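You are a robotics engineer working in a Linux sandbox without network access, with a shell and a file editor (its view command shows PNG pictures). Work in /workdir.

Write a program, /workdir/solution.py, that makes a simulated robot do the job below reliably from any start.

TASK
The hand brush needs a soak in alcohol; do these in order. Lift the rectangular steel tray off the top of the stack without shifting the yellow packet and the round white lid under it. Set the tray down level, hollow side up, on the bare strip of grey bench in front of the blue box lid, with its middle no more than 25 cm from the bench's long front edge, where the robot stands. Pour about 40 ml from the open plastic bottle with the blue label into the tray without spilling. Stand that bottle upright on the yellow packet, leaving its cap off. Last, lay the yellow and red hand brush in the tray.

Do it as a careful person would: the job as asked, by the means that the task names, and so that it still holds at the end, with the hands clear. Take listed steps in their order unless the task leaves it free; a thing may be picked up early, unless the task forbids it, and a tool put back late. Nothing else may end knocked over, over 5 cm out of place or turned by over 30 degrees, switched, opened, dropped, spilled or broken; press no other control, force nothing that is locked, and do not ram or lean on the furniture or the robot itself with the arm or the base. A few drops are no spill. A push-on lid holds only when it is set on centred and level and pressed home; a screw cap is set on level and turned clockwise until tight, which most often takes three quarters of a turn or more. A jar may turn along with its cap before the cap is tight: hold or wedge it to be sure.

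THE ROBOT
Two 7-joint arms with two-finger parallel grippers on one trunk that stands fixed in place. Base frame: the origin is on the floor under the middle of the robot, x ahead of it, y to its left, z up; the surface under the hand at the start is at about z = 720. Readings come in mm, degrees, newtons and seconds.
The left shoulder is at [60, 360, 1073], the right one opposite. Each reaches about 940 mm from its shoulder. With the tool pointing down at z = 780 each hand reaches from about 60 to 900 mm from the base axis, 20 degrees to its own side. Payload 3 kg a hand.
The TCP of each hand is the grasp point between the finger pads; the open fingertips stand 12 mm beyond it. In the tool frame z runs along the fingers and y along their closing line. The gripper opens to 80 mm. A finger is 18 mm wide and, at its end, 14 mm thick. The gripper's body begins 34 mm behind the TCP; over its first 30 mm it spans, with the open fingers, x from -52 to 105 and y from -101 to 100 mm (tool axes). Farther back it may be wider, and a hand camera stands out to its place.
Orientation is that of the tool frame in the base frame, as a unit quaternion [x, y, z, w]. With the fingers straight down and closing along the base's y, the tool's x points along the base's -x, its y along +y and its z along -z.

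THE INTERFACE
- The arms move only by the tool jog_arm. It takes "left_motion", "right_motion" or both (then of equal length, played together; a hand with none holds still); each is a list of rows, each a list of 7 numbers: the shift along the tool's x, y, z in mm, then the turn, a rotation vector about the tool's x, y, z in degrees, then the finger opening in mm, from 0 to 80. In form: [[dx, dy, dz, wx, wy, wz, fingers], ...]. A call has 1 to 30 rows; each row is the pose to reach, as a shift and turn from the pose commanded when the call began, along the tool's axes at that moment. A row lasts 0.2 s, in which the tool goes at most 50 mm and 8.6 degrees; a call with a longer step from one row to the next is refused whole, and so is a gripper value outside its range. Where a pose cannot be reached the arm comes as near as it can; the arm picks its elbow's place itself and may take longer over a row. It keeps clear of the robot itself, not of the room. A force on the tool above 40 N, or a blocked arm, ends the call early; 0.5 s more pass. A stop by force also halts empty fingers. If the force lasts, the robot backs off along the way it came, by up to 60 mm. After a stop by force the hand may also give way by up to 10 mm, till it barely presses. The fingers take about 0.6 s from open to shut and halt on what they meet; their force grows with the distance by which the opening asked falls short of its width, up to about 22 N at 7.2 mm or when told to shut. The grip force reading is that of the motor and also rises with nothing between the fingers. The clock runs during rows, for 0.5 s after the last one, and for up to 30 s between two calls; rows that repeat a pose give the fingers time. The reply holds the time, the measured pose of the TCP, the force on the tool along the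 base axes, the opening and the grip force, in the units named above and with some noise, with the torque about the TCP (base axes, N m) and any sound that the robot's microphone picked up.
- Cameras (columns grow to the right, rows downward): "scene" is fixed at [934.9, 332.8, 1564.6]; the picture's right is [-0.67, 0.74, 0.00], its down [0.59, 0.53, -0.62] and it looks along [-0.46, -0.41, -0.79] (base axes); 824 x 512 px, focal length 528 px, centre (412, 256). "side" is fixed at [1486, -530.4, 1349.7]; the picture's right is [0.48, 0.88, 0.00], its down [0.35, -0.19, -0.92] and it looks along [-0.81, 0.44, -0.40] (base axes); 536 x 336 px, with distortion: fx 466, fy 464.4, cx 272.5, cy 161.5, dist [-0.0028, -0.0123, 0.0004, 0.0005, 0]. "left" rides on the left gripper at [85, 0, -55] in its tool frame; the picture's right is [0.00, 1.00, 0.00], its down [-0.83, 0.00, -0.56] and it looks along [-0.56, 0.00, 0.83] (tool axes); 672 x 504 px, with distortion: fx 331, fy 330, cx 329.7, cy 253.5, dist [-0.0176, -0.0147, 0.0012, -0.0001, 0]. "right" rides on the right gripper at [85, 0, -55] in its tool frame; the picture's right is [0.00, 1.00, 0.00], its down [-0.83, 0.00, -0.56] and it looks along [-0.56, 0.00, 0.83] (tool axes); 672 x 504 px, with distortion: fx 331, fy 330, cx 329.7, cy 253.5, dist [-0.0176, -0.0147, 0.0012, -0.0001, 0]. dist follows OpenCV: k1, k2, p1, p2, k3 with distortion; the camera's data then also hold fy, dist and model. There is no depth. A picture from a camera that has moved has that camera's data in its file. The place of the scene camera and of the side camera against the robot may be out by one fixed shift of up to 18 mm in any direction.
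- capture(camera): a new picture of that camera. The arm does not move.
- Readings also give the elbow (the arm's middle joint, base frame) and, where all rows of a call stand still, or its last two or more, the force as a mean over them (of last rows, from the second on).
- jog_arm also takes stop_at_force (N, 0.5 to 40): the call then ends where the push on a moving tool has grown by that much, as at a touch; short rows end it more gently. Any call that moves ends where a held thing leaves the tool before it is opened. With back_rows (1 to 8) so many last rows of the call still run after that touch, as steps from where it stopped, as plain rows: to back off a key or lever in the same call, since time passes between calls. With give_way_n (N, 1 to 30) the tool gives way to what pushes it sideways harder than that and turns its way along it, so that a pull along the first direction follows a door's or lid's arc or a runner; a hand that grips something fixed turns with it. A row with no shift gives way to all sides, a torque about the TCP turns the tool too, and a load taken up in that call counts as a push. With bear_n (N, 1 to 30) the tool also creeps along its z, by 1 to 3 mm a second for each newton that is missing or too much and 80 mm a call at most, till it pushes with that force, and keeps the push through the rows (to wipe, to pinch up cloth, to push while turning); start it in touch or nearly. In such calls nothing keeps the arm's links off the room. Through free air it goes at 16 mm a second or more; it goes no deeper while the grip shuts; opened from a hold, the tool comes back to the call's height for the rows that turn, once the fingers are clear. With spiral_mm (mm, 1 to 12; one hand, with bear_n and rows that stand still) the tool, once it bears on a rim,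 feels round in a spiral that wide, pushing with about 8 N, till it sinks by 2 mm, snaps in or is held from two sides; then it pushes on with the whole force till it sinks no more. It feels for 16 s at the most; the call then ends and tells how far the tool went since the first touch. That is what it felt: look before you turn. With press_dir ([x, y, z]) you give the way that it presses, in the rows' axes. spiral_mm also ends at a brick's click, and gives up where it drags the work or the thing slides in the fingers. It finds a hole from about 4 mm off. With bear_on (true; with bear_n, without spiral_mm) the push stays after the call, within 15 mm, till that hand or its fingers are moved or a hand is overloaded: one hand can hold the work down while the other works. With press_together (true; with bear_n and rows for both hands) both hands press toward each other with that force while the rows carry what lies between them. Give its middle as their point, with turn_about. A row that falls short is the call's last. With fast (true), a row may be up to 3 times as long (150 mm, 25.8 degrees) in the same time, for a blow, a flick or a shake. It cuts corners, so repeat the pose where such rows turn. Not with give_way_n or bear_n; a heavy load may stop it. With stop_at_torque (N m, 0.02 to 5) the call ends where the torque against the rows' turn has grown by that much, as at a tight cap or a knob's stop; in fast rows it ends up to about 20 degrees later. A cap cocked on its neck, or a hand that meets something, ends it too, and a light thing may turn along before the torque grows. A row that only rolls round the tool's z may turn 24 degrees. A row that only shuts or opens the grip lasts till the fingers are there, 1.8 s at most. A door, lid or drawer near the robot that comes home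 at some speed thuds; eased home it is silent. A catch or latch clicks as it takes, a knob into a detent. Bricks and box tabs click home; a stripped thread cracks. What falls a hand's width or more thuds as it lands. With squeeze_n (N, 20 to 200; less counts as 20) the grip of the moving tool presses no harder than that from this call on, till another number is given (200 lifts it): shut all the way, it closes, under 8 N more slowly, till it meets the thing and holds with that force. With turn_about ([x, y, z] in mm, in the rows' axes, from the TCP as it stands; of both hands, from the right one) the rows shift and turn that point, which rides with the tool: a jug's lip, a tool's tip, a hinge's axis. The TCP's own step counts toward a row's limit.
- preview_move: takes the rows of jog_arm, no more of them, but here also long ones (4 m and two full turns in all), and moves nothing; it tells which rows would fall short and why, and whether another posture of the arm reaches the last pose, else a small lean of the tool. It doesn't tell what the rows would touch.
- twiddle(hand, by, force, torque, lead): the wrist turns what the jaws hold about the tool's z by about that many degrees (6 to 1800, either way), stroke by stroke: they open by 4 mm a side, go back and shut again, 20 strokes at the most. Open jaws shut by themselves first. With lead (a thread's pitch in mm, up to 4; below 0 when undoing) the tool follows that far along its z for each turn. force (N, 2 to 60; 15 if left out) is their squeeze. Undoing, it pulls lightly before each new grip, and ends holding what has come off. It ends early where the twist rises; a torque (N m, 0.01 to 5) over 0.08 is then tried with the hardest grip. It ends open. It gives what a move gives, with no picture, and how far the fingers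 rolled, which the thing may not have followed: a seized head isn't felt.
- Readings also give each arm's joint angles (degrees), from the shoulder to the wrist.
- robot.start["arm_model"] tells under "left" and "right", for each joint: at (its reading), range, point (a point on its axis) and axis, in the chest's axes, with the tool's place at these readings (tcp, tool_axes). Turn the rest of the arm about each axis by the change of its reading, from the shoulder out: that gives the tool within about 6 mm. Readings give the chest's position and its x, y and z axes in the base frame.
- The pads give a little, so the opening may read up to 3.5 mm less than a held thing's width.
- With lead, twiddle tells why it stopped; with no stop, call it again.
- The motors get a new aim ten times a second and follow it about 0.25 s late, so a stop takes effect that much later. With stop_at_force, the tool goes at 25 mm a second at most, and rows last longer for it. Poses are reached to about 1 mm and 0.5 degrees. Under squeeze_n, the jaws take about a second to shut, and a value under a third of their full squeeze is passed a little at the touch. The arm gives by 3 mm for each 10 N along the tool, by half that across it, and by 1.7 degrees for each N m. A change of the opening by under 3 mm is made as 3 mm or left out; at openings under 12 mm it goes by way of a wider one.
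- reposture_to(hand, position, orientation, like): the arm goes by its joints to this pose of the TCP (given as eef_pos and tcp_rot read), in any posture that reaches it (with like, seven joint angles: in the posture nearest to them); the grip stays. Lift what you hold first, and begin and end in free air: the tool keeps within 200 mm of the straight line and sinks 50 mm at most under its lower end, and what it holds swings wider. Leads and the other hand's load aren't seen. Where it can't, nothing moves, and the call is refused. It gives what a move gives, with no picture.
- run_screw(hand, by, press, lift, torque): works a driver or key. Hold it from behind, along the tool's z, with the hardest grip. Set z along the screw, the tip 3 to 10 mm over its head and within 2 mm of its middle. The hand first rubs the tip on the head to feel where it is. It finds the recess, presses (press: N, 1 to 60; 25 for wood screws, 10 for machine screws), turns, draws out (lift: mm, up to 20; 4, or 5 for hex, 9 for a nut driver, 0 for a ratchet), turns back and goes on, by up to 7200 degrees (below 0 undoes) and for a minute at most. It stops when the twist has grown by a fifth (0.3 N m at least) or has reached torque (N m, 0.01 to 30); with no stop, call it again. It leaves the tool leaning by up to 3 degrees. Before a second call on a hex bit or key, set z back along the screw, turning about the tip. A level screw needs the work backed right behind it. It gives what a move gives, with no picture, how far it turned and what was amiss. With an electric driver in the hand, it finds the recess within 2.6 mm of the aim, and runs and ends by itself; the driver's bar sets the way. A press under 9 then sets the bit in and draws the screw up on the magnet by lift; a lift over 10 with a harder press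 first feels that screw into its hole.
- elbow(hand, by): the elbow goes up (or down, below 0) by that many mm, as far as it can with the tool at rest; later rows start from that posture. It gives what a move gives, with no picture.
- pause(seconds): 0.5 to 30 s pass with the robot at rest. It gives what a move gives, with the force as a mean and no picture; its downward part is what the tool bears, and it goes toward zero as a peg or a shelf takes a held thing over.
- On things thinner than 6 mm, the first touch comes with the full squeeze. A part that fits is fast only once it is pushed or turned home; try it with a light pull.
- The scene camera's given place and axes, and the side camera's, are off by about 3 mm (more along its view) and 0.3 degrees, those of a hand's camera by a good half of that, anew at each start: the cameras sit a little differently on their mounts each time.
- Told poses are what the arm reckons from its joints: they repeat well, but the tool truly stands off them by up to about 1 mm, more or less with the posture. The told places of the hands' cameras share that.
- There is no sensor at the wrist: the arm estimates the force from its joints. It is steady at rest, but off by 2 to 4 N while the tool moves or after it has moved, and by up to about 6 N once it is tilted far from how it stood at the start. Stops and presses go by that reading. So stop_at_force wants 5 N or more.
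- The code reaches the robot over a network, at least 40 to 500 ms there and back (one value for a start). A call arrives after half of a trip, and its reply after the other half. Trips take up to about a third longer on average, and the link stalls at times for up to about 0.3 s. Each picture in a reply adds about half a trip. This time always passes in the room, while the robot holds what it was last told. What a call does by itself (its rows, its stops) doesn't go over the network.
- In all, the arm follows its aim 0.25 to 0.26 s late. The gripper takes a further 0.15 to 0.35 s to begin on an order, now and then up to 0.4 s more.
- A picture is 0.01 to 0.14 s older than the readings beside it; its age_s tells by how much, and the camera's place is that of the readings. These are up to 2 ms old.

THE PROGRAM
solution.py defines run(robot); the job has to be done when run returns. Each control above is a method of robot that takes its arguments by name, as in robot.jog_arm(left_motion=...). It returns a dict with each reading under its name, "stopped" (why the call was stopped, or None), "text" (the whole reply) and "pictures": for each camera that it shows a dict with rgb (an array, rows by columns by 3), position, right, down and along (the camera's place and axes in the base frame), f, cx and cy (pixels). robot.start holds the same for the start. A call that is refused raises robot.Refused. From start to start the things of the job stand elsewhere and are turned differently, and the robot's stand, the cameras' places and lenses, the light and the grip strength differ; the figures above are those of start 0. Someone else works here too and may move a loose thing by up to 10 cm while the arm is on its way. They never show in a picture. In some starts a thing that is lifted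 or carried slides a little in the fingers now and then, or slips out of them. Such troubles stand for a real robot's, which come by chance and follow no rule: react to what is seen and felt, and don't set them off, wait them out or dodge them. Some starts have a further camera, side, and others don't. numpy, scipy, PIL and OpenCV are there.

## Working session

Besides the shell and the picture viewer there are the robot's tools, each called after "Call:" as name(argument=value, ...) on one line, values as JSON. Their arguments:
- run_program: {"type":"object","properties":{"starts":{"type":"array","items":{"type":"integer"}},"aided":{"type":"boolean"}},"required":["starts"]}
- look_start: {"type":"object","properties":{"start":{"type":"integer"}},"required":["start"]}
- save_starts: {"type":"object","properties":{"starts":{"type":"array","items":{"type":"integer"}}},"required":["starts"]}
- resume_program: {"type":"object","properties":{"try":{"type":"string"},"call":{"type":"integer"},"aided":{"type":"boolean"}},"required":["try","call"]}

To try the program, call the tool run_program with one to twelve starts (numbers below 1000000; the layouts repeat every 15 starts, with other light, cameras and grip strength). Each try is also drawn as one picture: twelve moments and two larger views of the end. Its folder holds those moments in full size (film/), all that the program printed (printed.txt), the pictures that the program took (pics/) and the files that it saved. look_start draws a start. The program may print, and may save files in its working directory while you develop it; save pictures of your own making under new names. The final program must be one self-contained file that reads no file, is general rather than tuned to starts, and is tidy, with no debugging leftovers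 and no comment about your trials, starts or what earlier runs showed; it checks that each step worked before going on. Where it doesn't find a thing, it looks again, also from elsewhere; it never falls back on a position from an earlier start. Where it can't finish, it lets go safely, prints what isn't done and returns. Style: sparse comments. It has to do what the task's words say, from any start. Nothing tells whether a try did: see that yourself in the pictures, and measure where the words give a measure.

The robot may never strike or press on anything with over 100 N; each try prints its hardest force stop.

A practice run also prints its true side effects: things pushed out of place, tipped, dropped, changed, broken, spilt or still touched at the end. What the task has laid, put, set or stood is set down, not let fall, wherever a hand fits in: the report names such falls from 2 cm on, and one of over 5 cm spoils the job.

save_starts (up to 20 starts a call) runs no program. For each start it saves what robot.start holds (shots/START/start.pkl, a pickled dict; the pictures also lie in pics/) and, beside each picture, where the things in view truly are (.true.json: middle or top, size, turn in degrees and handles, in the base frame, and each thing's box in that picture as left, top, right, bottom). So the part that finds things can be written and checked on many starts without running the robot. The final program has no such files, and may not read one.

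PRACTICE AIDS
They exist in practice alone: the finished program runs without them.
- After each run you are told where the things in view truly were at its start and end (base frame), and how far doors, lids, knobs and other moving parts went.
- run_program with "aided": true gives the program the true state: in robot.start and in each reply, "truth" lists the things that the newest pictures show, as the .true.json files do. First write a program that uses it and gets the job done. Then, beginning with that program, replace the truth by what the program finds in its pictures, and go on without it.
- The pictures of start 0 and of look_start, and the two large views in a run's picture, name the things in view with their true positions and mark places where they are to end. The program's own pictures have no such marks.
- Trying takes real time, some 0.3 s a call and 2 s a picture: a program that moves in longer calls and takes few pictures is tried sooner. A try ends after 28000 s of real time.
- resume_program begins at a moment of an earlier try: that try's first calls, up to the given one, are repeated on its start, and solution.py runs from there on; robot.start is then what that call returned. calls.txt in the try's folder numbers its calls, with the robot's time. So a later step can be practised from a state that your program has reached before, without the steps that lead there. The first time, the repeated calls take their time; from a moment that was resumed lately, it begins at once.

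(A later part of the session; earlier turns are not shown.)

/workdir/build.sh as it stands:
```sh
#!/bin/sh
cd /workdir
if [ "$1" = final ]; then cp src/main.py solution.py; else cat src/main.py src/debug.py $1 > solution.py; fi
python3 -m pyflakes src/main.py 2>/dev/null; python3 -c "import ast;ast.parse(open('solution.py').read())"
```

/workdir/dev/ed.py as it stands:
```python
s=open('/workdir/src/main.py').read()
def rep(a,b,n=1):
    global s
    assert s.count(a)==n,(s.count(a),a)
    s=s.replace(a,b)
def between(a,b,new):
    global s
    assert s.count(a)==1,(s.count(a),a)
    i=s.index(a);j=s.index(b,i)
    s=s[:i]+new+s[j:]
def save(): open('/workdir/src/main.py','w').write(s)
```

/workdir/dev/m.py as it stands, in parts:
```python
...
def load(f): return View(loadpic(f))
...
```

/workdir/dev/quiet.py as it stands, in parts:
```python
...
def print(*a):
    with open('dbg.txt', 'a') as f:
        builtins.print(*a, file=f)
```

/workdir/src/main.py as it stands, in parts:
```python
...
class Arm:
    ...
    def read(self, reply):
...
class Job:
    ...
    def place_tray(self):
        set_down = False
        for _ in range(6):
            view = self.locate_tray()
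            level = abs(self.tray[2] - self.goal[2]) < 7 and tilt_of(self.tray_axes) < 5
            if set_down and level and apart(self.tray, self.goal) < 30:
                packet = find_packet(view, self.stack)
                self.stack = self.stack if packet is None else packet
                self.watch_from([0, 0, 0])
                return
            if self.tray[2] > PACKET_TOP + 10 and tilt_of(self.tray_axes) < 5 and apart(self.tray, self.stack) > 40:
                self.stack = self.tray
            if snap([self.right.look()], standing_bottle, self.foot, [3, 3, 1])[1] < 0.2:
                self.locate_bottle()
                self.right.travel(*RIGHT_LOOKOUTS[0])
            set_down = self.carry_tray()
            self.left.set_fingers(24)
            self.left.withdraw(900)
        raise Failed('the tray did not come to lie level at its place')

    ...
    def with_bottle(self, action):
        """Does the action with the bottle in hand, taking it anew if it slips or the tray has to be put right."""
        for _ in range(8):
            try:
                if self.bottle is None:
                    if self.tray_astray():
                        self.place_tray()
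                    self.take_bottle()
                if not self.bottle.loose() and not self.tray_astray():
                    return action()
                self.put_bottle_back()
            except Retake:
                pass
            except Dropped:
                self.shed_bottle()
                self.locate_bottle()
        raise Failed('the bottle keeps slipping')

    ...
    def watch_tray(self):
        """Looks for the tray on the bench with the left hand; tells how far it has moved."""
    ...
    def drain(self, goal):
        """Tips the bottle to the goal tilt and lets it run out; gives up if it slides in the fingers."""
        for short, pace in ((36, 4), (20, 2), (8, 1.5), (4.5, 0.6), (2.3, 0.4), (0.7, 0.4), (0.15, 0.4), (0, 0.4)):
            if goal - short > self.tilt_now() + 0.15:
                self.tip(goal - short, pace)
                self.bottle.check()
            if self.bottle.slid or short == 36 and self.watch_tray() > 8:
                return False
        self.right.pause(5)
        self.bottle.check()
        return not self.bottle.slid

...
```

Call:
run_program(starts=[78,79,80,81,82,83,84,85,86,87,88,89])

```text
start 78: the program ran to its end; ended at 148 s after 108 calls; force stops 0; side effects: none; picture: runs/032_start78/film.png
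truly, at the start (base frame, mm): steel dish for used swabs middle [380.0, 0.0, 771.0], turned -90.0 degrees; bench front top [378.0, 170.0, 720.0], turned -90.0 degrees; alcohol refill bottle middle [483.0, -346.0, 795.0], turned -1.0 degrees; yellow taped packet middle [380.0, 0.0, 747.0], turned -90.0 degrees; yellow hand brush middle [820.0, 62.0, 732.0], turned -73.0 degrees; black right sandal middle [716.0, 259.0, 760.0], turned 136.0 degrees; blue screw cap middle [500.0, -250.0, 728.0], turned -90.0 degrees; pale blue toothbrush middle [715.0, 91.0, 727.0], turned 95.0 degrees; steel pump dish middle [930.0, 242.0, 815.0], slid to -0.0 (shut 0.0, open 6.0)
truly, at the end (base frame, mm): steel dish for used swabs middle [404.0, 214.0, 729.0], turned -90.0 degrees; bench front top [378.0, 170.0, 720.0], turned -90.0 degrees; alcohol refill bottle middle [380.0, -3.0, 837.0], turned 37.0 degrees; yellow taped packet middle [380.0, 0.0, 747.0], turned -90.0 degrees; yellow hand brush middle [404.0, 238.0, 738.0], turned -91.0 degrees; blue screw cap middle [500.0, -250.0, 728.0], turned -90.0 degrees; cream brush cup middle [610.0, -570.0, 768.0], turned -90.0 degrees; black right sandal middle [716.0, 259.0, 760.0], turned 136.0 degrees
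truly, parts that move: steel pump dish slides from 0 (shut) to 6 (open) mm: -0 at the start, -0 to -0 on the way, -0 at the end
Poured about 41 ml.
All steps are done.

start 79: the program ran to its end; ended at 150 s after 108 calls; force stops 0; side effects: none; picture: runs/032_start79/film.png
truly, at the start (base frame, mm): steel dish for used swabs middle [380.0, 50.0, 771.0], turned -90.0 degrees; bench front top [378.0, 220.0, 720.0], turned -90.0 degrees; alcohol refill bottle middle [420.0, -232.0, 795.0], turned 78.0 degrees; yellow taped packet middle [380.0, 50.0, 747.0], turned -90.0 degrees; yellow hand brush middle [820.0, 112.0, 732.0], turned -73.0 degrees; blue screw cap middle [500.0, -200.0, 728.0], turned -90.0 degrees; white pail lid middle [380.0, 50.0, 726.0], turned -90.0 degrees; black right sandal middle [716.0, 309.0, 760.0], turned 136.0 degrees
truly, at the end (base frame, mm): steel dish for used swabs middle [403.0, 263.0, 729.0], turned -90.0 degrees; bench front top [378.0, 220.0, 720.0], turned -90.0 degrees; alcohol refill bottle middle [378.0, 50.0, 837.0], turned 102.0 degrees; yellow taped packet middle [380.0, 50.0, 747.0], turned -90.0 degrees; yellow hand brush middle [403.0, 286.0, 738.0], turned -90.0 degrees; blue screw cap middle [500.0, -200.0, 728.0], turned -90.0 degrees; cream brush cup middle [610.0, -520.0, 768.0], turned -90.0 degrees; black right sandal middle [716.0, 309.0, 760.0], turned 136.0 degrees
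truly, parts that move: steel pump dish slides from 0 (shut) to 6 (open) mm: -0 at the start, -0 to -0 on the way, -0 at the end
Poured about 43 ml.
All steps are done.

start 80: the program ran to its end; ended at 176 s after 133 calls; force stops 0; side effects: none; picture: runs/032_start80/film.png
truly, at the start (base frame, mm): steel dish for used swabs middle [380.0, 0.0, 771.0], turned -90.0 degrees; bench front top [378.0, 170.0, 720.0], turned -90.0 degrees; alcohol refill bottle middle [402.0, -351.0, 795.0], turned 105.0 degrees; yellow taped packet middle [380.0, 0.0, 747.0], turned -90.0 degrees; yellow hand brush middle [820.0, 62.0, 732.0], turned -73.0 degrees; blue screw cap middle [500.0, -250.0, 728.0], turned -90.0 degrees; black right sandal middle [716.0, 260.0, 760.0], turned 136.0 degrees; cream brush cup middle [610.0, -570.0, 768.0], turned -90.0 degrees; pale blue toothbrush middle [715.0, 91.0, 727.0], turned 95.0 degrees; white pail lid middle [380.0, 0.0, 726.0], turned -90.0 degrees; white wipe middle [775.0, -91.0, 750.0], its own corners [[770.0, -13.0, 747.0], [708.0, -155.0, 721.0], [822.0, -179.0, 720.0], [794.0, -19.0, 744.0]], 58% lying open
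truly, at the end (base frame, mm): steel dish for used swabs middle [407.0, 214.0, 729.0], turned -90.0 degrees; bench front top [378.0, 170.0, 720.0], turned -90.0 degrees; alcohol refill bottle middle [378.0, -4.0, 837.0], turned 132.0 degrees; yellow taped packet middle [380.0, 0.0, 747.0], turned -90.0 degrees; yellow hand brush middle [406.0, 234.0, 738.0], turned -91.0 degrees; blue screw cap middle [500.0, -250.0, 728.0], turned -90.0 degrees; cream brush cup middle [610.0, -570.0, 768.0], turned -90.0 degrees; black right sandal middle [716.0, 260.0, 760.0], turned 136.0 degrees
truly, parts that move: steel pump dish slides from 0 (shut) to 6 (open) mm: -0 at the start, -0 to -0 on the way, -0 at the end
Poured about 39 ml.
All steps are done.

start 81: the program ran to its end; ended at 147 s after 111 calls; force stops 0; side effects: none; picture: runs/032_start81/film.png
truly, at the start (base frame, mm): steel dish for used swabs middle [380.0, 0.0, 771.0], turned -90.0 degrees; bench front top [378.0, 170.0, 720.0], turned -90.0 degrees; alcohol refill bottle middle [362.0, -130.0, 795.0], turned 14.0 degrees; yellow taped packet middle [380.0, 0.0, 747.0], turned -90.0 degrees; yellow hand brush middle [820.0, 62.0, 732.0], turned -73.0 degrees; blue screw cap middle [500.0, -250.0, 728.0], turned -90.0 degrees; white wipe middle [775.0, -91.0, 750.0], its own corners [[769.0, -13.0, 747.0], [708.0, -155.0, 721.0], [822.0, -179.0, 720.0], [794.0, -19.0, 744.0]], 58% lying open; white pail lid middle [380.0, 0.0, 726.0], turned -90.0 degrees; black right sandal middle [716.0, 259.0, 760.0], turned 136.0 degrees; yellow tape roll middle [780.0, -48.0, 735.0], turned -50.0 degrees; pale blue toothbrush middle [715.0, 91.0, 727.0], turned 95.0 degrees
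truly, at the end (base frame, mm): steel dish for used swabs middle [405.0, 213.0, 729.0], turned -90.0 degrees; bench front top [378.0, 170.0, 720.0], turned -90.0 degrees; alcohol refill bottle middle [377.0, -3.0, 837.0], turned 29.0 degrees; yellow taped packet middle [380.0, 0.0, 747.0], turned -90.0 degrees; yellow hand brush middle [404.0, 237.0, 738.0], turned -90.0 degrees; blue screw cap middle [500.0, -250.0, 728.0], turned -90.0 degrees; cream brush cup middle [610.0, -570.0, 768.0], turned -90.0 degrees; black right sandal middle [716.0, 259.0, 760.0], turned 136.0 degrees
truly, parts that move: steel pump dish slides from 0 (shut) to 6 (open) mm: -0 at the start, -0 to -0 on the way, -0 at the end
Poured about 43 ml.
All steps are done.

start 82: the program ran to its end; ended at 164 s after 110 calls; force stops 0; side effects: none; picture: runs/032_start82/film.png
truly, at the start (base frame, mm): steel dish for used swabs middle [380.0, 0.0, 771.0], turned -90.0 degrees; bench front top [378.0, 170.0, 720.0], turned -90.0 degrees; alcohol refill bottle middle [504.0, -39.0, 795.0], turned -101.0 degrees; yellow taped packet middle [380.0, 0.0, 747.0], turned -90.0 degrees; yellow hand brush middle [820.0, 62.0, 732.0], turned -73.0 degrees; blue screw cap middle [500.0, -250.0, 728.0], turned -90.0 degrees; white wipe middle [775.0, -91.0, 750.0], its own corners [[769.0, -13.0, 747.0], [708.0, -155.0, 721.0], [822.0, -179.0, 720.0], [794.0, -19.0, 744.0]], 58% lying open; white pail lid middle [380.0, 0.0, 726.0], turned -90.0 degrees; yellow tape roll middle [780.0, -48.0, 735.0], turned -50.0 degrees; pale blue toothbrush middle [715.0, 91.0, 727.0], turned 95.0 degrees
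truly, at the end (base frame, mm): steel dish for used swabs middle [407.0, 214.0, 729.0], turned -90.0 degrees; bench front top [378.0, 170.0, 720.0], turned -90.0 degrees; alcohol refill bottle middle [378.0, -3.0, 837.0], turned -57.0 degrees; yellow taped packet middle [380.0, 0.0, 747.0], turned -90.0 degrees; yellow hand brush middle [406.0, 235.0, 738.0], turned -90.0 degrees; blue screw cap middle [500.0, -250.0, 728.0], turned -90.0 degrees; cream brush cup middle [610.0, -570.0, 768.0], turned -90.0 degrees; black right sandal middle [716.0, 259.0, 760.0], turned 136.0 degrees
truly, parts that move: steel pump dish slides from 0 (shut) to 6 (open) mm: -0 at the start, -0 to -0 on the way, -0 at the end
Poured about 42 ml.
All steps are done.

start 83: the program ran to its end; ended at 176 s after 110 calls; force stops 0; side effects: none; picture: runs/032_start83/film.png
truly, at the start (base frame, mm): steel dish for used swabs middle [430.0, 50.0, 771.0], turned -90.0 degrees; bench front top [428.0, 220.0, 720.0], turned -90.0 degrees; alcohol refill bottle middle [383.0, -257.0, 795.0], turned 8.0 degrees; yellow taped packet middle [430.0, 50.0, 747.0], turned -90.0 degrees; yellow hand brush middle [870.0, 112.0, 732.0], turned -73.0 degrees; blue screw cap middle [550.0, -200.0, 728.0], turned -90.0 degrees; white pail lid middle [430.0, 50.0, 726.0], turned -90.0 degrees; white wipe middle [825.0, -41.0, 750.0], its own corners [[820.0, 37.0, 747.0], [758.0, -105.0, 721.0], [872.0, -129.0, 720.0], [844.0, 31.0, 744.0]], 58% lying open
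truly, at the end (base frame, mm): steel dish for used swabs middle [453.0, 265.0, 729.0], turned -90.0 degrees; bench front top [428.0, 220.0, 720.0], turned -90.0 degrees; alcohol refill bottle middle [429.0, 44.0, 837.0], turned 19.0 degrees; yellow taped packet middle [430.0, 50.0, 747.0], turned -90.0 degrees; yellow hand brush middle [452.0, 287.0, 738.0], turned -90.0 degrees; blue screw cap middle [550.0, -200.0, 728.0], turned -90.0 degrees; cream brush cup middle [660.0, -520.0, 768.0], turned -90.0 degrees; black right sandal middle [766.0, 309.0, 760.0], turned 136.0 degrees
truly, parts that move: steel pump dish slides from 0 (shut) to 6 (open) mm: -0 at the start, -0 to -0 on the way, -0 at the end
Poured about 35 ml.
All steps are done.

start 84: the program ran to its end; ended at 148 s after 108 calls; force stops 0; side effects: none; picture: runs/032_start84/film.png
truly, at the start (base frame, mm): steel dish for used swabs middle [430.0, 50.0, 771.0], turned -90.0 degrees; bench front top [428.0, 220.0, 720.0], turned -90.0 degrees; alcohol refill bottle middle [387.0, -306.0, 795.0], turned 5.0 degrees; yellow taped packet middle [430.0, 50.0, 747.0], turned -90.0 degrees; yellow hand brush middle [870.0, 112.0, 732.0], turned -73.0 degrees; blue screw cap middle [550.0, -200.0, 728.0], turned -90.0 degrees; white pail lid middle [430.0, 50.0, 726.0], turned -90.0 degrees; white wipe middle [825.0, -41.0, 750.0], its own corners [[820.0, 37.0, 747.0], [758.0, -105.0, 721.0], [872.0, -129.0, 720.0], [844.0, 31.0, 744.0]], 58% lying open; yellow tape roll middle [830.0, 2.0, 735.0], turned -50.0 degrees
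truly, at the end (base frame, mm): steel dish for used swabs middle [455.0, 262.0, 729.0], turned -90.0 degrees; bench front top [428.0, 220.0, 720.0], turned -90.0 degrees; alcohol refill bottle middle [428.0, 49.0, 837.0], turned 15.0 degrees; yellow taped packet middle [430.0, 50.0, 747.0], turned -90.0 degrees; yellow hand brush middle [452.0, 286.0, 738.0], turned -91.0 degrees; blue screw cap middle [550.0, -200.0, 728.0], turned -90.0 degrees; cream brush cup middle [660.0, -520.0, 768.0], turned -90.0 degrees; black right sandal middle [766.0, 309.0, 760.0], turned 136.0 degrees
truly, parts that move: steel pump dish slides from 0 (shut) to 6 (open) mm: -0 at the start, -0 to -0 on the way, -0 at the end
Poured about 38 ml.
All steps are done.

start 85: the program ran to its end; ended at 197 s after 108 calls; force stops 0; side effects: none; picture: runs/032_start85/film.png
truly, at the start (base frame, mm): steel dish for used swabs middle [380.0, 0.0, 771.0], turned -90.0 degrees; bench front top [378.0, 170.0, 720.0], turned -90.0 degrees; alcohol refill bottle middle [469.0, -382.0, 795.0], turned -85.0 degrees; yellow taped packet middle [380.0, 0.0, 747.0], turned -90.0 degrees; yellow hand brush middle [820.0, 62.0, 732.0], turned -73.0 degrees; blue screw cap middle [500.0, -250.0, 728.0], turned -90.0 degrees; black right sandal middle [716.0, 259.0, 760.0], turned 136.0 degrees; pale blue toothbrush middle [715.0, 91.0, 727.0], turned 95.0 degrees; steel pump dish middle [930.0, 242.0, 815.0], slid to -0.0 (shut 0.0, open 6.0); white pail lid middle [380.0, 0.0, 726.0], turned -90.0 degrees
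truly, at the end (base frame, mm): steel dish for used swabs middle [405.0, 214.0, 729.0], turned -90.0 degrees; bench front top [378.0, 170.0, 720.0], turned -90.0 degrees; alcohol refill bottle middle [381.0, -4.0, 837.0], turned -50.0 degrees; yellow taped packet middle [380.0, 0.0, 747.0], turned -90.0 degrees; yellow hand brush middle [405.0, 237.0, 738.0], turned -91.0 degrees; blue screw cap middle [500.0, -250.0, 728.0], turned -90.0 degrees; cream brush cup middle [610.0, -570.0, 768.0], turned -90.0 degrees; black right sandal middle [716.0, 259.0, 760.0], turned 136.0 degrees
truly, parts that move: steel pump dish slides from 0 (shut) to 6 (open) mm: -0 at the start, -0 to -0 on the way, -0 at the end
Poured about 39 ml.
All steps are done.

start 86: the program ran to its end; ended at 381 s after 229 calls; force stops 0; side effects: none; picture: runs/032_start86/film.png
truly, at the start (base frame, mm): steel dish for used swabs middle [380.0, 0.0, 771.0], turned -90.0 degrees; bench front top [378.0, 170.0, 720.0], turned -90.0 degrees; alcohol refill bottle middle [287.0, -350.0, 795.0], turned 156.0 degrees; yellow taped packet middle [380.0, 0.0, 747.0], turned -90.0 degrees; yellow hand brush middle [820.0, 62.0, 732.0], turned -73.0 degrees; blue screw cap middle [500.0, -250.0, 728.0], turned -90.0 degrees; black right sandal middle [716.0, 259.0, 760.0], turned 136.0 degrees; cream brush cup middle [610.0, -570.0, 768.0], turned -90.0 degrees; white wipe middle [775.0, -91.0, 750.0], its own corners [[769.0, -13.0, 747.0], [708.0, -155.0, 721.0], [822.0, -179.0, 720.0], [794.0, -19.0, 744.0]], 58% lying open; pale blue toothbrush middle [715.0, 91.0, 727.0], turned 95.0 degrees
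truly, at the end (base frame, mm): steel dish for used swabs middle [404.0, 212.0, 729.0], turned -90.0 degrees; bench front top [378.0, 170.0, 720.0], turned -90.0 degrees; alcohol refill bottle middle [380.0, -2.0, 837.0], turned 161.0 degrees; yellow taped packet middle [380.0, 0.0, 747.0], turned -90.0 degrees; yellow hand brush middle [403.0, 234.0, 738.0], turned -90.0 degrees; blue screw cap middle [500.0, -250.0, 728.0], turned -90.0 degrees; cream brush cup middle [610.0, -570.0, 768.0], turned -90.0 degrees; black right sandal middle [716.0, 259.0, 760.0], turned 136.0 degrees
truly, parts that move: steel pump dish slides from 0 (shut) to 6 (open) mm: -0 at the start, -0 to -0 on the way, -0 at the end
Poured about 39 ml.
All steps are done.

start 87: the program ran to its end; ended at 146 s after 110 calls; force stops 0; side effects: none; picture: runs/032_start87/film.png
truly, at the start (base frame, mm): steel dish for used swabs middle [380.0, -50.0, 771.0], turned -90.0 degrees; bench front top [378.0, 120.0, 720.0], turned -90.0 degrees; alcohol refill bottle middle [348.0, -279.0, 795.0], turned 98.0 degrees; yellow taped packet middle [380.0, -50.0, 747.0], turned -90.0 degrees; yellow hand brush middle [820.0, 12.0, 732.0], turned -73.0 degrees; blue screw cap middle [500.0, -300.0, 728.0], turned -90.0 degrees; black right sandal middle [716.0, 209.0, 760.0], turned 136.0 degrees; pale blue toothbrush middle [715.0, 41.0, 727.0], turned 95.0 degrees; white pail lid middle [380.0, -50.0, 726.0], turned -90.0 degrees
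truly, at the end (base frame, mm): steel dish for used swabs middle [407.0, 163.0, 729.0], turned -90.0 degrees; bench front top [378.0, 120.0, 720.0], turned -90.0 degrees; alcohol refill bottle middle [380.0, -53.0, 837.0], turned 111.0 degrees; yellow taped packet middle [380.0, -50.0, 747.0], turned -90.0 degrees; yellow hand brush middle [407.0, 185.0, 738.0], turned -91.0 degrees; blue screw cap middle [500.0, -300.0, 728.0], turned -90.0 degrees; cream brush cup middle [610.0, -620.0, 768.0], turned -90.0 degrees; white pail lid middle [380.0, -50.0, 726.0], turned -90.0 degrees
truly, parts that move: steel pump dish slides from 0 (shut) to 6 (open) mm: -0 at the start, -0 to -0 on the way, -0 at the end
Poured about 40 ml.
All steps are done.

start 88: the program ran to its end; ended at 208 s after 138 calls; force stops 0; side effects: none; picture: runs/032_start88/film.png
truly, at the start (base frame, mm): steel dish for used swabs middle [380.0, 0.0, 771.0], turned -90.0 degrees; bench front top [378.0, 170.0, 720.0], turned -90.0 degrees; alcohol refill bottle middle [346.0, -385.0, 795.0], turned -36.0 degrees; yellow taped packet middle [380.0, 0.0, 747.0], turned -90.0 degrees; yellow hand brush middle [820.0, 62.0, 732.0], turned -73.0 degrees; blue screw cap middle [500.0, -250.0, 728.0], turned -90.0 degrees; black right sandal middle [716.0, 259.0, 760.0], turned 136.0 degrees; pale blue toothbrush middle [715.0, 91.0, 727.0], turned 95.0 degrees; white pail lid middle [380.0, 0.0, 726.0], turned -90.0 degrees; cream brush cup middle [610.0, -570.0, 768.0], turned -90.0 degrees; white wipe middle [775.0, -91.0, 750.0], its own corners [[769.0, -13.0, 747.0], [708.0, -155.0, 721.0], [822.0, -179.0, 720.0], [794.0, -19.0, 744.0]], 58% lying open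; steel pump dish middle [930.0, 242.0, 815.0], slid to -0.0 (shut 0.0, open 6.0)
truly, at the end (base frame, mm): steel dish for used swabs middle [404.0, 214.0, 729.0], turned -90.0 degrees; bench front top [378.0, 170.0, 720.0], turned -90.0 degrees; alcohol refill bottle middle [381.0, -6.0, 837.0], turned -24.0 degrees; yellow taped packet middle [380.0, 0.0, 747.0], turned -90.0 degrees; yellow hand brush middle [404.0, 234.0, 738.0], turned -90.0 degrees; blue screw cap middle [500.0, -250.0, 728.0], turned -90.0 degrees; cream brush cup middle [610.0, -570.0, 768.0], turned -90.0 degrees; black right sandal middle [716.0, 259.0, 760.0], turned 136.0 degrees
truly, parts that move: steel pump dish slides from 0 (shut) to 6 (open) mm: -0 at the start, -0 to -0 on the way, -0 at the end
Poured about 39 ml.
All steps are done.

start 89: the program ran to its end; ended at 152 s after 108 calls; force stops 0; side effects: none; picture: runs/032_start89/film.png
truly, at the start (base frame, mm): steel dish for used swabs middle [380.0, 50.0, 771.0], turned -90.0 degrees; bench front top [378.0, 220.0, 720.0], turned -90.0 degrees; alcohol refill bottle middle [456.0, -298.0, 795.0], turned 76.0 degrees; yellow taped packet middle [380.0, 50.0, 747.0], turned -90.0 degrees; yellow hand brush middle [820.0, 112.0, 732.0], turned -73.0 degrees; blue screw cap middle [500.0, -200.0, 728.0], turned -90.0 degrees; black right sandal middle [716.0, 310.0, 760.0], turned 136.0 degrees; pale blue toothbrush middle [715.0, 141.0, 727.0], turned 95.0 degrees; white pail lid middle [380.0, 50.0, 726.0], turned -90.0 degrees; white wipe middle [775.0, -41.0, 750.0], its own corners [[770.0, 37.0, 747.0], [708.0, -105.0, 721.0], [822.0, -129.0, 720.0], [794.0, 31.0, 744.0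]], 58% lying open; cream brush cup middle [610.0, -520.0, 768.0], turned -90.0 degrees; yellow tape roll middle [780.0, 2.0, 735.0], turned -50.0 degrees
truly, at the end (base frame, mm): steel dish for used swabs middle [404.0, 264.0, 729.0], turned -90.0 degrees; bench front top [378.0, 220.0, 720.0], turned -90.0 degrees; alcohol refill bottle middle [377.0, 46.0, 837.0], turned 109.0 degrees; yellow taped packet middle [380.0, 50.0, 747.0], turned -90.0 degrees; yellow hand brush middle [401.0, 287.0, 738.0], turned -91.0 degrees; blue screw cap middle [500.0, -200.0, 728.0], turned -90.0 degrees; cream brush cup middle [610.0, -520.0, 768.0], turned -90.0 degrees; black right sandal middle [716.0, 310.0, 760.0], turned 136.0 degrees
truly, parts that move: steel pump dish slides from 0 (shut) to 6 (open) mm: -0 at the start, -0 to -0 on the way, -0 at the end
Poured about 38 ml.
All steps are done.
```

View /workdir/runs/032_start86/film.png

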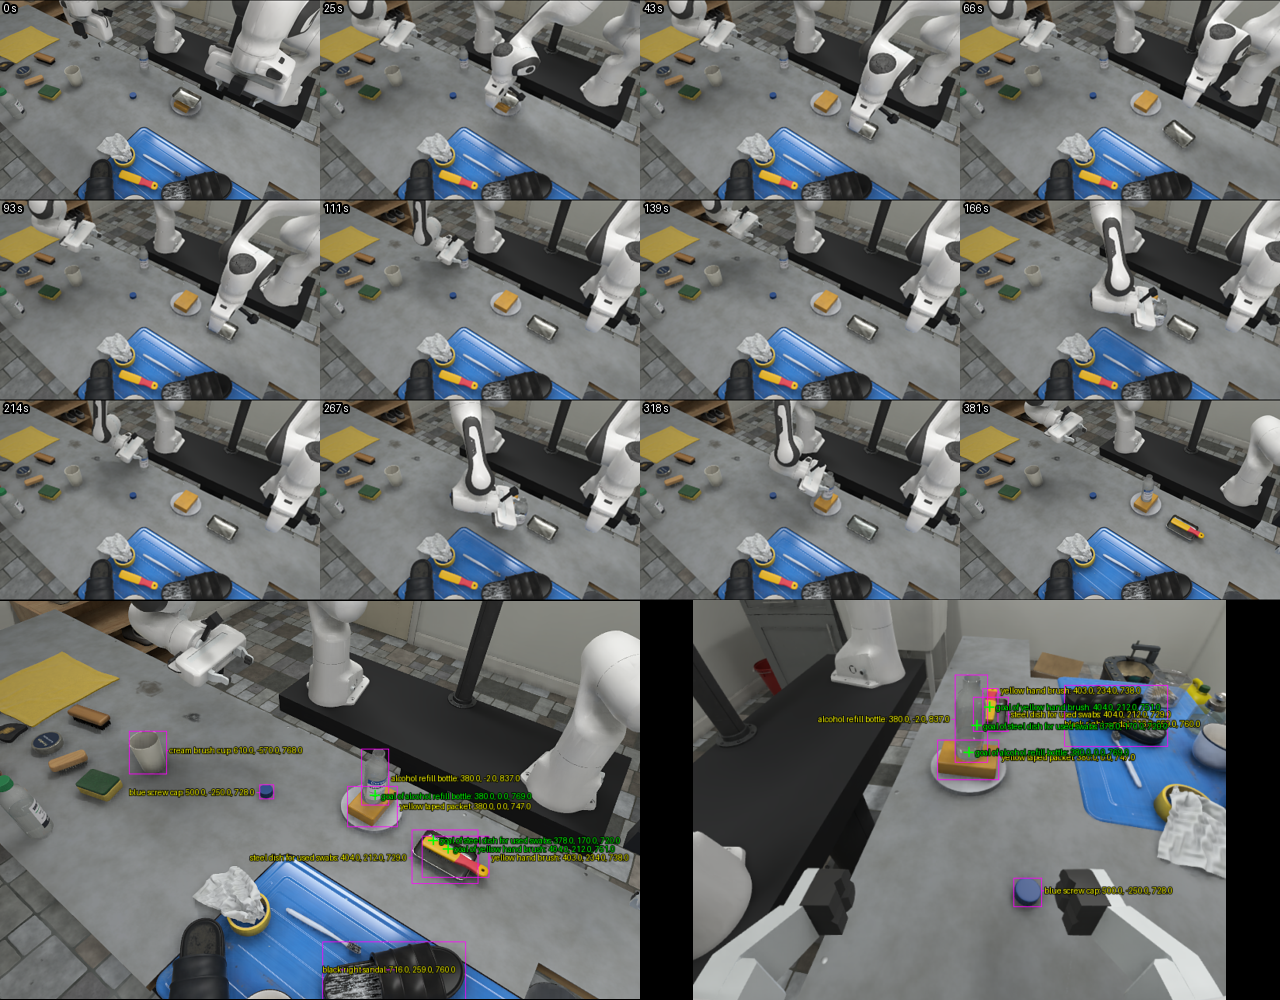

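```bash
cd /workdir; for s in 80 86 88; do echo "== $s"; awk '{printf "%s%s ", ($4=="capture"?"c":$4=="jog_arm"?"j":$4=="reposture_to"?"R":"P"), (NR%20==0?"["$1":"$2"s]":"")}' runs/032_start$s/calls.txt | tr -d ' '; echo; grep -v "jog_arm$\|capture$\|reposture_to$\|pause$" runs/032_start$s/calls.txt | cut -c1-160; done; ls runs/032_start86/pics | wc -l; ls runs/032_start86/pics | head -5
```

```text
== 80
RRccRRccjccjjcjjjjjj[20:32.5s]jjjjcjjcjcjcjcjcjccj[40:53.7s]jPjjjRcRcjcjcjcjcjcj[60:77.1s]ccjjccjcjPcccjccjcjc[80:100.8s]jcjcjcjcjcPcjcjPccjc[100:128.1s]cjcjjjcjcjcjcRcRcjcj[120:151.5s]cjjjjjjjjjjcj
== 86
RRccRRccjccjjcjjjjjj[20:37.5s]jjjjccjjcjjjjjjjccjj[40:71.7s]cjjjjjjjjjjcjjcjcjcj[60:107.8s]cjcjccjjcjcjcjjjcjcj[80:136.5s]cjcjcjcjcjcjccjjccjc[100:166.4s]jPcccjcjcjjjcjcjcjcj[120:200.3s]cjcjcjcjccjjcjcjcjjj[140:228.0s]cjcjcjcjcjcjcjcjccjj[160:253.2s]ccjcjPcccjccjcjcjcjc[180:288.2s]jcjcjcPcjcjPccjccjcj[200:324.0s]jjcjcjcjcRcRcjcjcjjj[220:358.3s]jjjjjjjcj
== 88
RRccRRccjccjjcjjjjjj[20:34.8s]jjjjcjjcjRcRcjcjcjcj[40:60.8s]cjcjccjjccjcjPcccjcc[60:87.1s]jcjcjcjcjcjcjcjPcccj[80:117.8s]ccjcjcjcjcjcjcPcjcjP[100:150.3s]ccjccjcjjjcjcjcjcRcR[120:174.9s]cjcjcjjjjjjjjjjjcj
200
000_left.json
000_left.png
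000_right.json
000_right.png
000_scene.json
```

```bash
cd /workdir; ls runs/032_start86/pics | grep png | tr '\n' ' '; python3 - <<'E'
import glob,json,cv2,numpy as np
fs=sorted(glob.glob('/workdir/runs/032_start86/pics/*_right.png'))
print(len(fs))
for i,f in enumerate(fs):
    d=json.load(open(f[:-4]+'.json')); print(i,f[-13:-10],np.round(d['position']).astype(int).tolist(),end='; ')
E
```

```text
000_left.png 000_right.png 000_scene.png 000_side.png 003_left.png 005_right.png 009_left.png 010_right.png 013_left.png 014_right.png 018_left.png 032_left.png 033_right.png 037_left.png 047_left.png 049_right.png 053_left.png 067_left.png 071_right.png 073_right.png 076_right.png 078_right.png 081_right.png 083_right.png 084_right.png 088_right.png 090_right.png 093_right.png 098_right.png 100_right.png 102_right.png 104_right.png 107_right.png 109_right.png 111_right.png 114_right.png 116_right.png 117_right.png 121_right.png 122_left.png 125_right.png 128_right.png 129_right.png 130_left.png 133_right.png 135_right.png 140_right.png 142_right.png 144_right.png 146_right.png 148_right.png 151_right.png 153_right.png 155_right.png 157_right.png 158_right.png 162_right.png 164_right.png 166_right.png 171_right.png 173_right.png 175_right.png 177_right.png 179_right.png 182_right.png 184_right.png 186_right.png 188_right.png 189_right.png 193_right.png 194_left.png 196_right.png 200_right.png 201_right.png 202_left.png 204_right.png 205_left.png 207_right.png 210_right.png 212_right.png 214_right.png 216_right.png 218_right.png 220_right.png 223_right.png 225_right.png 228_right.png 229_right.png 232_left.png 233_right.png 235_right.png 239_right.png 241_right.png 243_right.png 246_left.png 248_left.png 250_left.png 252_left.png 254_left.png 267_left.png 76
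0 000 [529, -299, 1159]; 1 005 [400, -620, 1100]; 2 010 [519, -482, 1080]; 3 014 [518, -482, 1080]; 4 033 [518, -482, 1080]; 5 049 [518, -482, 1080]; 6 071 [336, -526, 1035]; 7 073 [337, -527, 934]; 8 076 [326, -489, 929]; 9 078 [312, -442, 909]; 10 081 [296, -384, 905]; 11 083 [296, -384, 905]; 12 084 [296, -384, 905]; 13 088 [295, -383, 962]; 14 090 [296, -383, 975]; 15 093 [296, -383, 929]; 16 098 [314, -440, 924]; 17 100 [327, -489, 944]; 18 102 [339, -527, 948]; 19 104 [338, -528, 1034]; 20 107 [337, -528, 934]; 21 109 [327, -489, 930]; 22 111 [313, -442, 909]; 23 114 [296, -384, 905]; 24 116 [296, -384, 905]; 25 117 [296, -384, 905]; 26 121 [296, -386, 961]; 27 125 [499, 89, 962]; 28 128 [501, 84, 968]; 29 129 [501, 84, 967]; 30 133 [299, -390, 965]; 31 135 [297, -390, 920]; 32 140 [314, -447, 916]; 33 142 [329, -496, 936]; 34 144 [340, -534, 940]; 35 146 [338, -528, 1034]; 36 148 [338, -528, 935]; 37 151 [328, -491, 929]; 38 153 [312, -444, 910]; 39 155 [298, -386, 905]; 40 157 [298, -386, 904]; 41 158 [298, -386, 904]; 42 162 [298, -386, 961]; 43 164 [296, -386, 972]; 44 166 [295, -386, 925]; 45 171 [313, -444, 921]; 46 173 [327, -491, 941]; 47 175 [337, -529, 945]; 48 177 [340, -529, 1034]; 49 179 [338, -529, 934]; 50 182 [327, -491, 929]; 51 184 [314, -443, 909]; 52 186 [296, -386, 904]; 53 188 [296, -386, 904]; 54 189 [296, -386, 904]; 55 193 [298, -384, 961]; 56 196 [496, 90, 961]; 57 200 [497, 91, 965]; 58 201 [497, 91, 965]; 59 204 [406, 206, 912]; 60 207 [395, 219, 876]; 61 210 [388, 228, 843]; 62 212 [386, 231, 832]; 63 214 [385, 233, 825]; 64 216 [383, 234, 820]; 65 218 [384, 234, 818]; 66 220 [385, 235, 818]; 67 223 [385, 235, 818]; 68 225 [495, 91, 966]; 69 228 [496, 89, 964]; 70 229 [496, 89, 964]; 71 233 [389, -35, 965]; 72 235 [388, -35, 960]; 73 239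 [409, -92, 956]; 74 241 [427, -137, 975]; 75 243 [441, -175, 980]; 
```

```bash
cd /workdir; python3 - <<'E'
import glob,json,cv2,numpy as np
p='/workdir/runs/032_start86/pics/%s_right.png'
ims=[]
for n in ['084','088','090','121','125','129','162','164','193']:
    im=cv2.imread(p%n)[0:460,150:520]; im=cv2.resize(im,None,fx=0.62,fy=0.62,interpolation=cv2.INTER_AREA)
    cv2.putText(im,n,(4,16),0,0.55,(0,255,255),2); ims.append(im)
ims.append(np.zeros_like(ims[0]))
cv2.imwrite('/workdir/v/s86.png',np.vstack([np.hstack(ims[:5]),np.hstack(ims[5:])]))
E
```

```text
(no output)
```

View /workdir/v/s86.png

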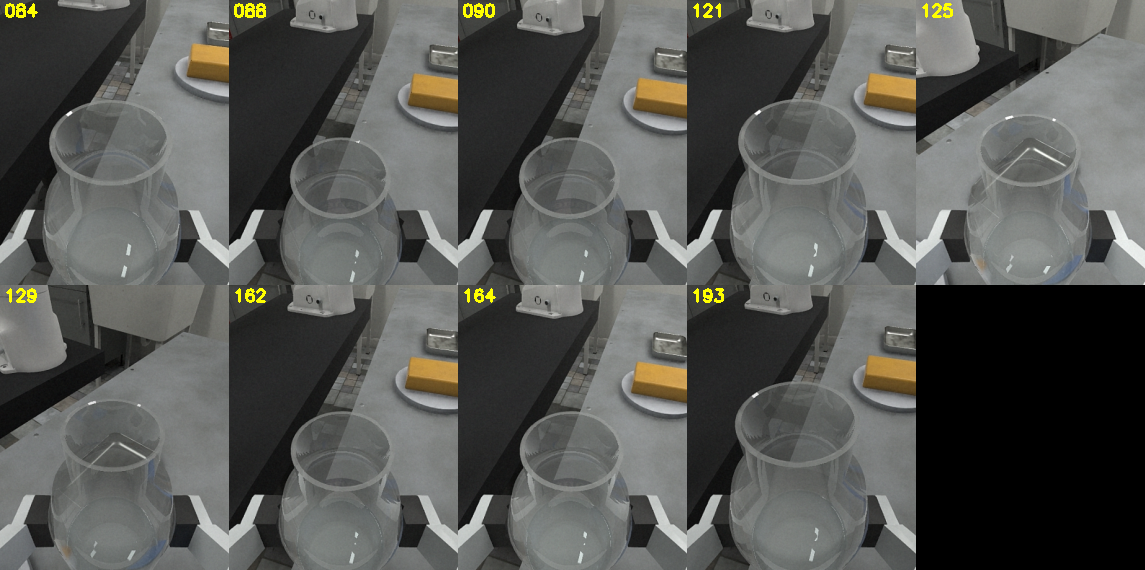

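```bash
cd /workdir; python3 - <<'E'
exec(open('/workdir/dev/ed.py').read())
rep("""        set_down = False
        for _ in range(6):""","""        set_down = False
        for _ in range(10):""")
rep('''has to be put right."""
        for _ in range(8):''','''has to be put right."""
        for _ in range(14):''')
rep("""        self.watch_tray()
        for _ in range(6):
            grip, head, view""","""        self.watch_tray()
        for _ in range(10):
            grip, head, view""")
save()
E
./build.sh final; diff src/main_v5.py solution.py; cp src/main.py src/main_v6.py
```

```text
733c733
<         for _ in range(6):
---
>         for _ in range(10):
806c806
<         for _ in range(8):
---
>         for _ in range(14):
1073c1073
<         for _ in range(6):
---
>         for _ in range(10):
```

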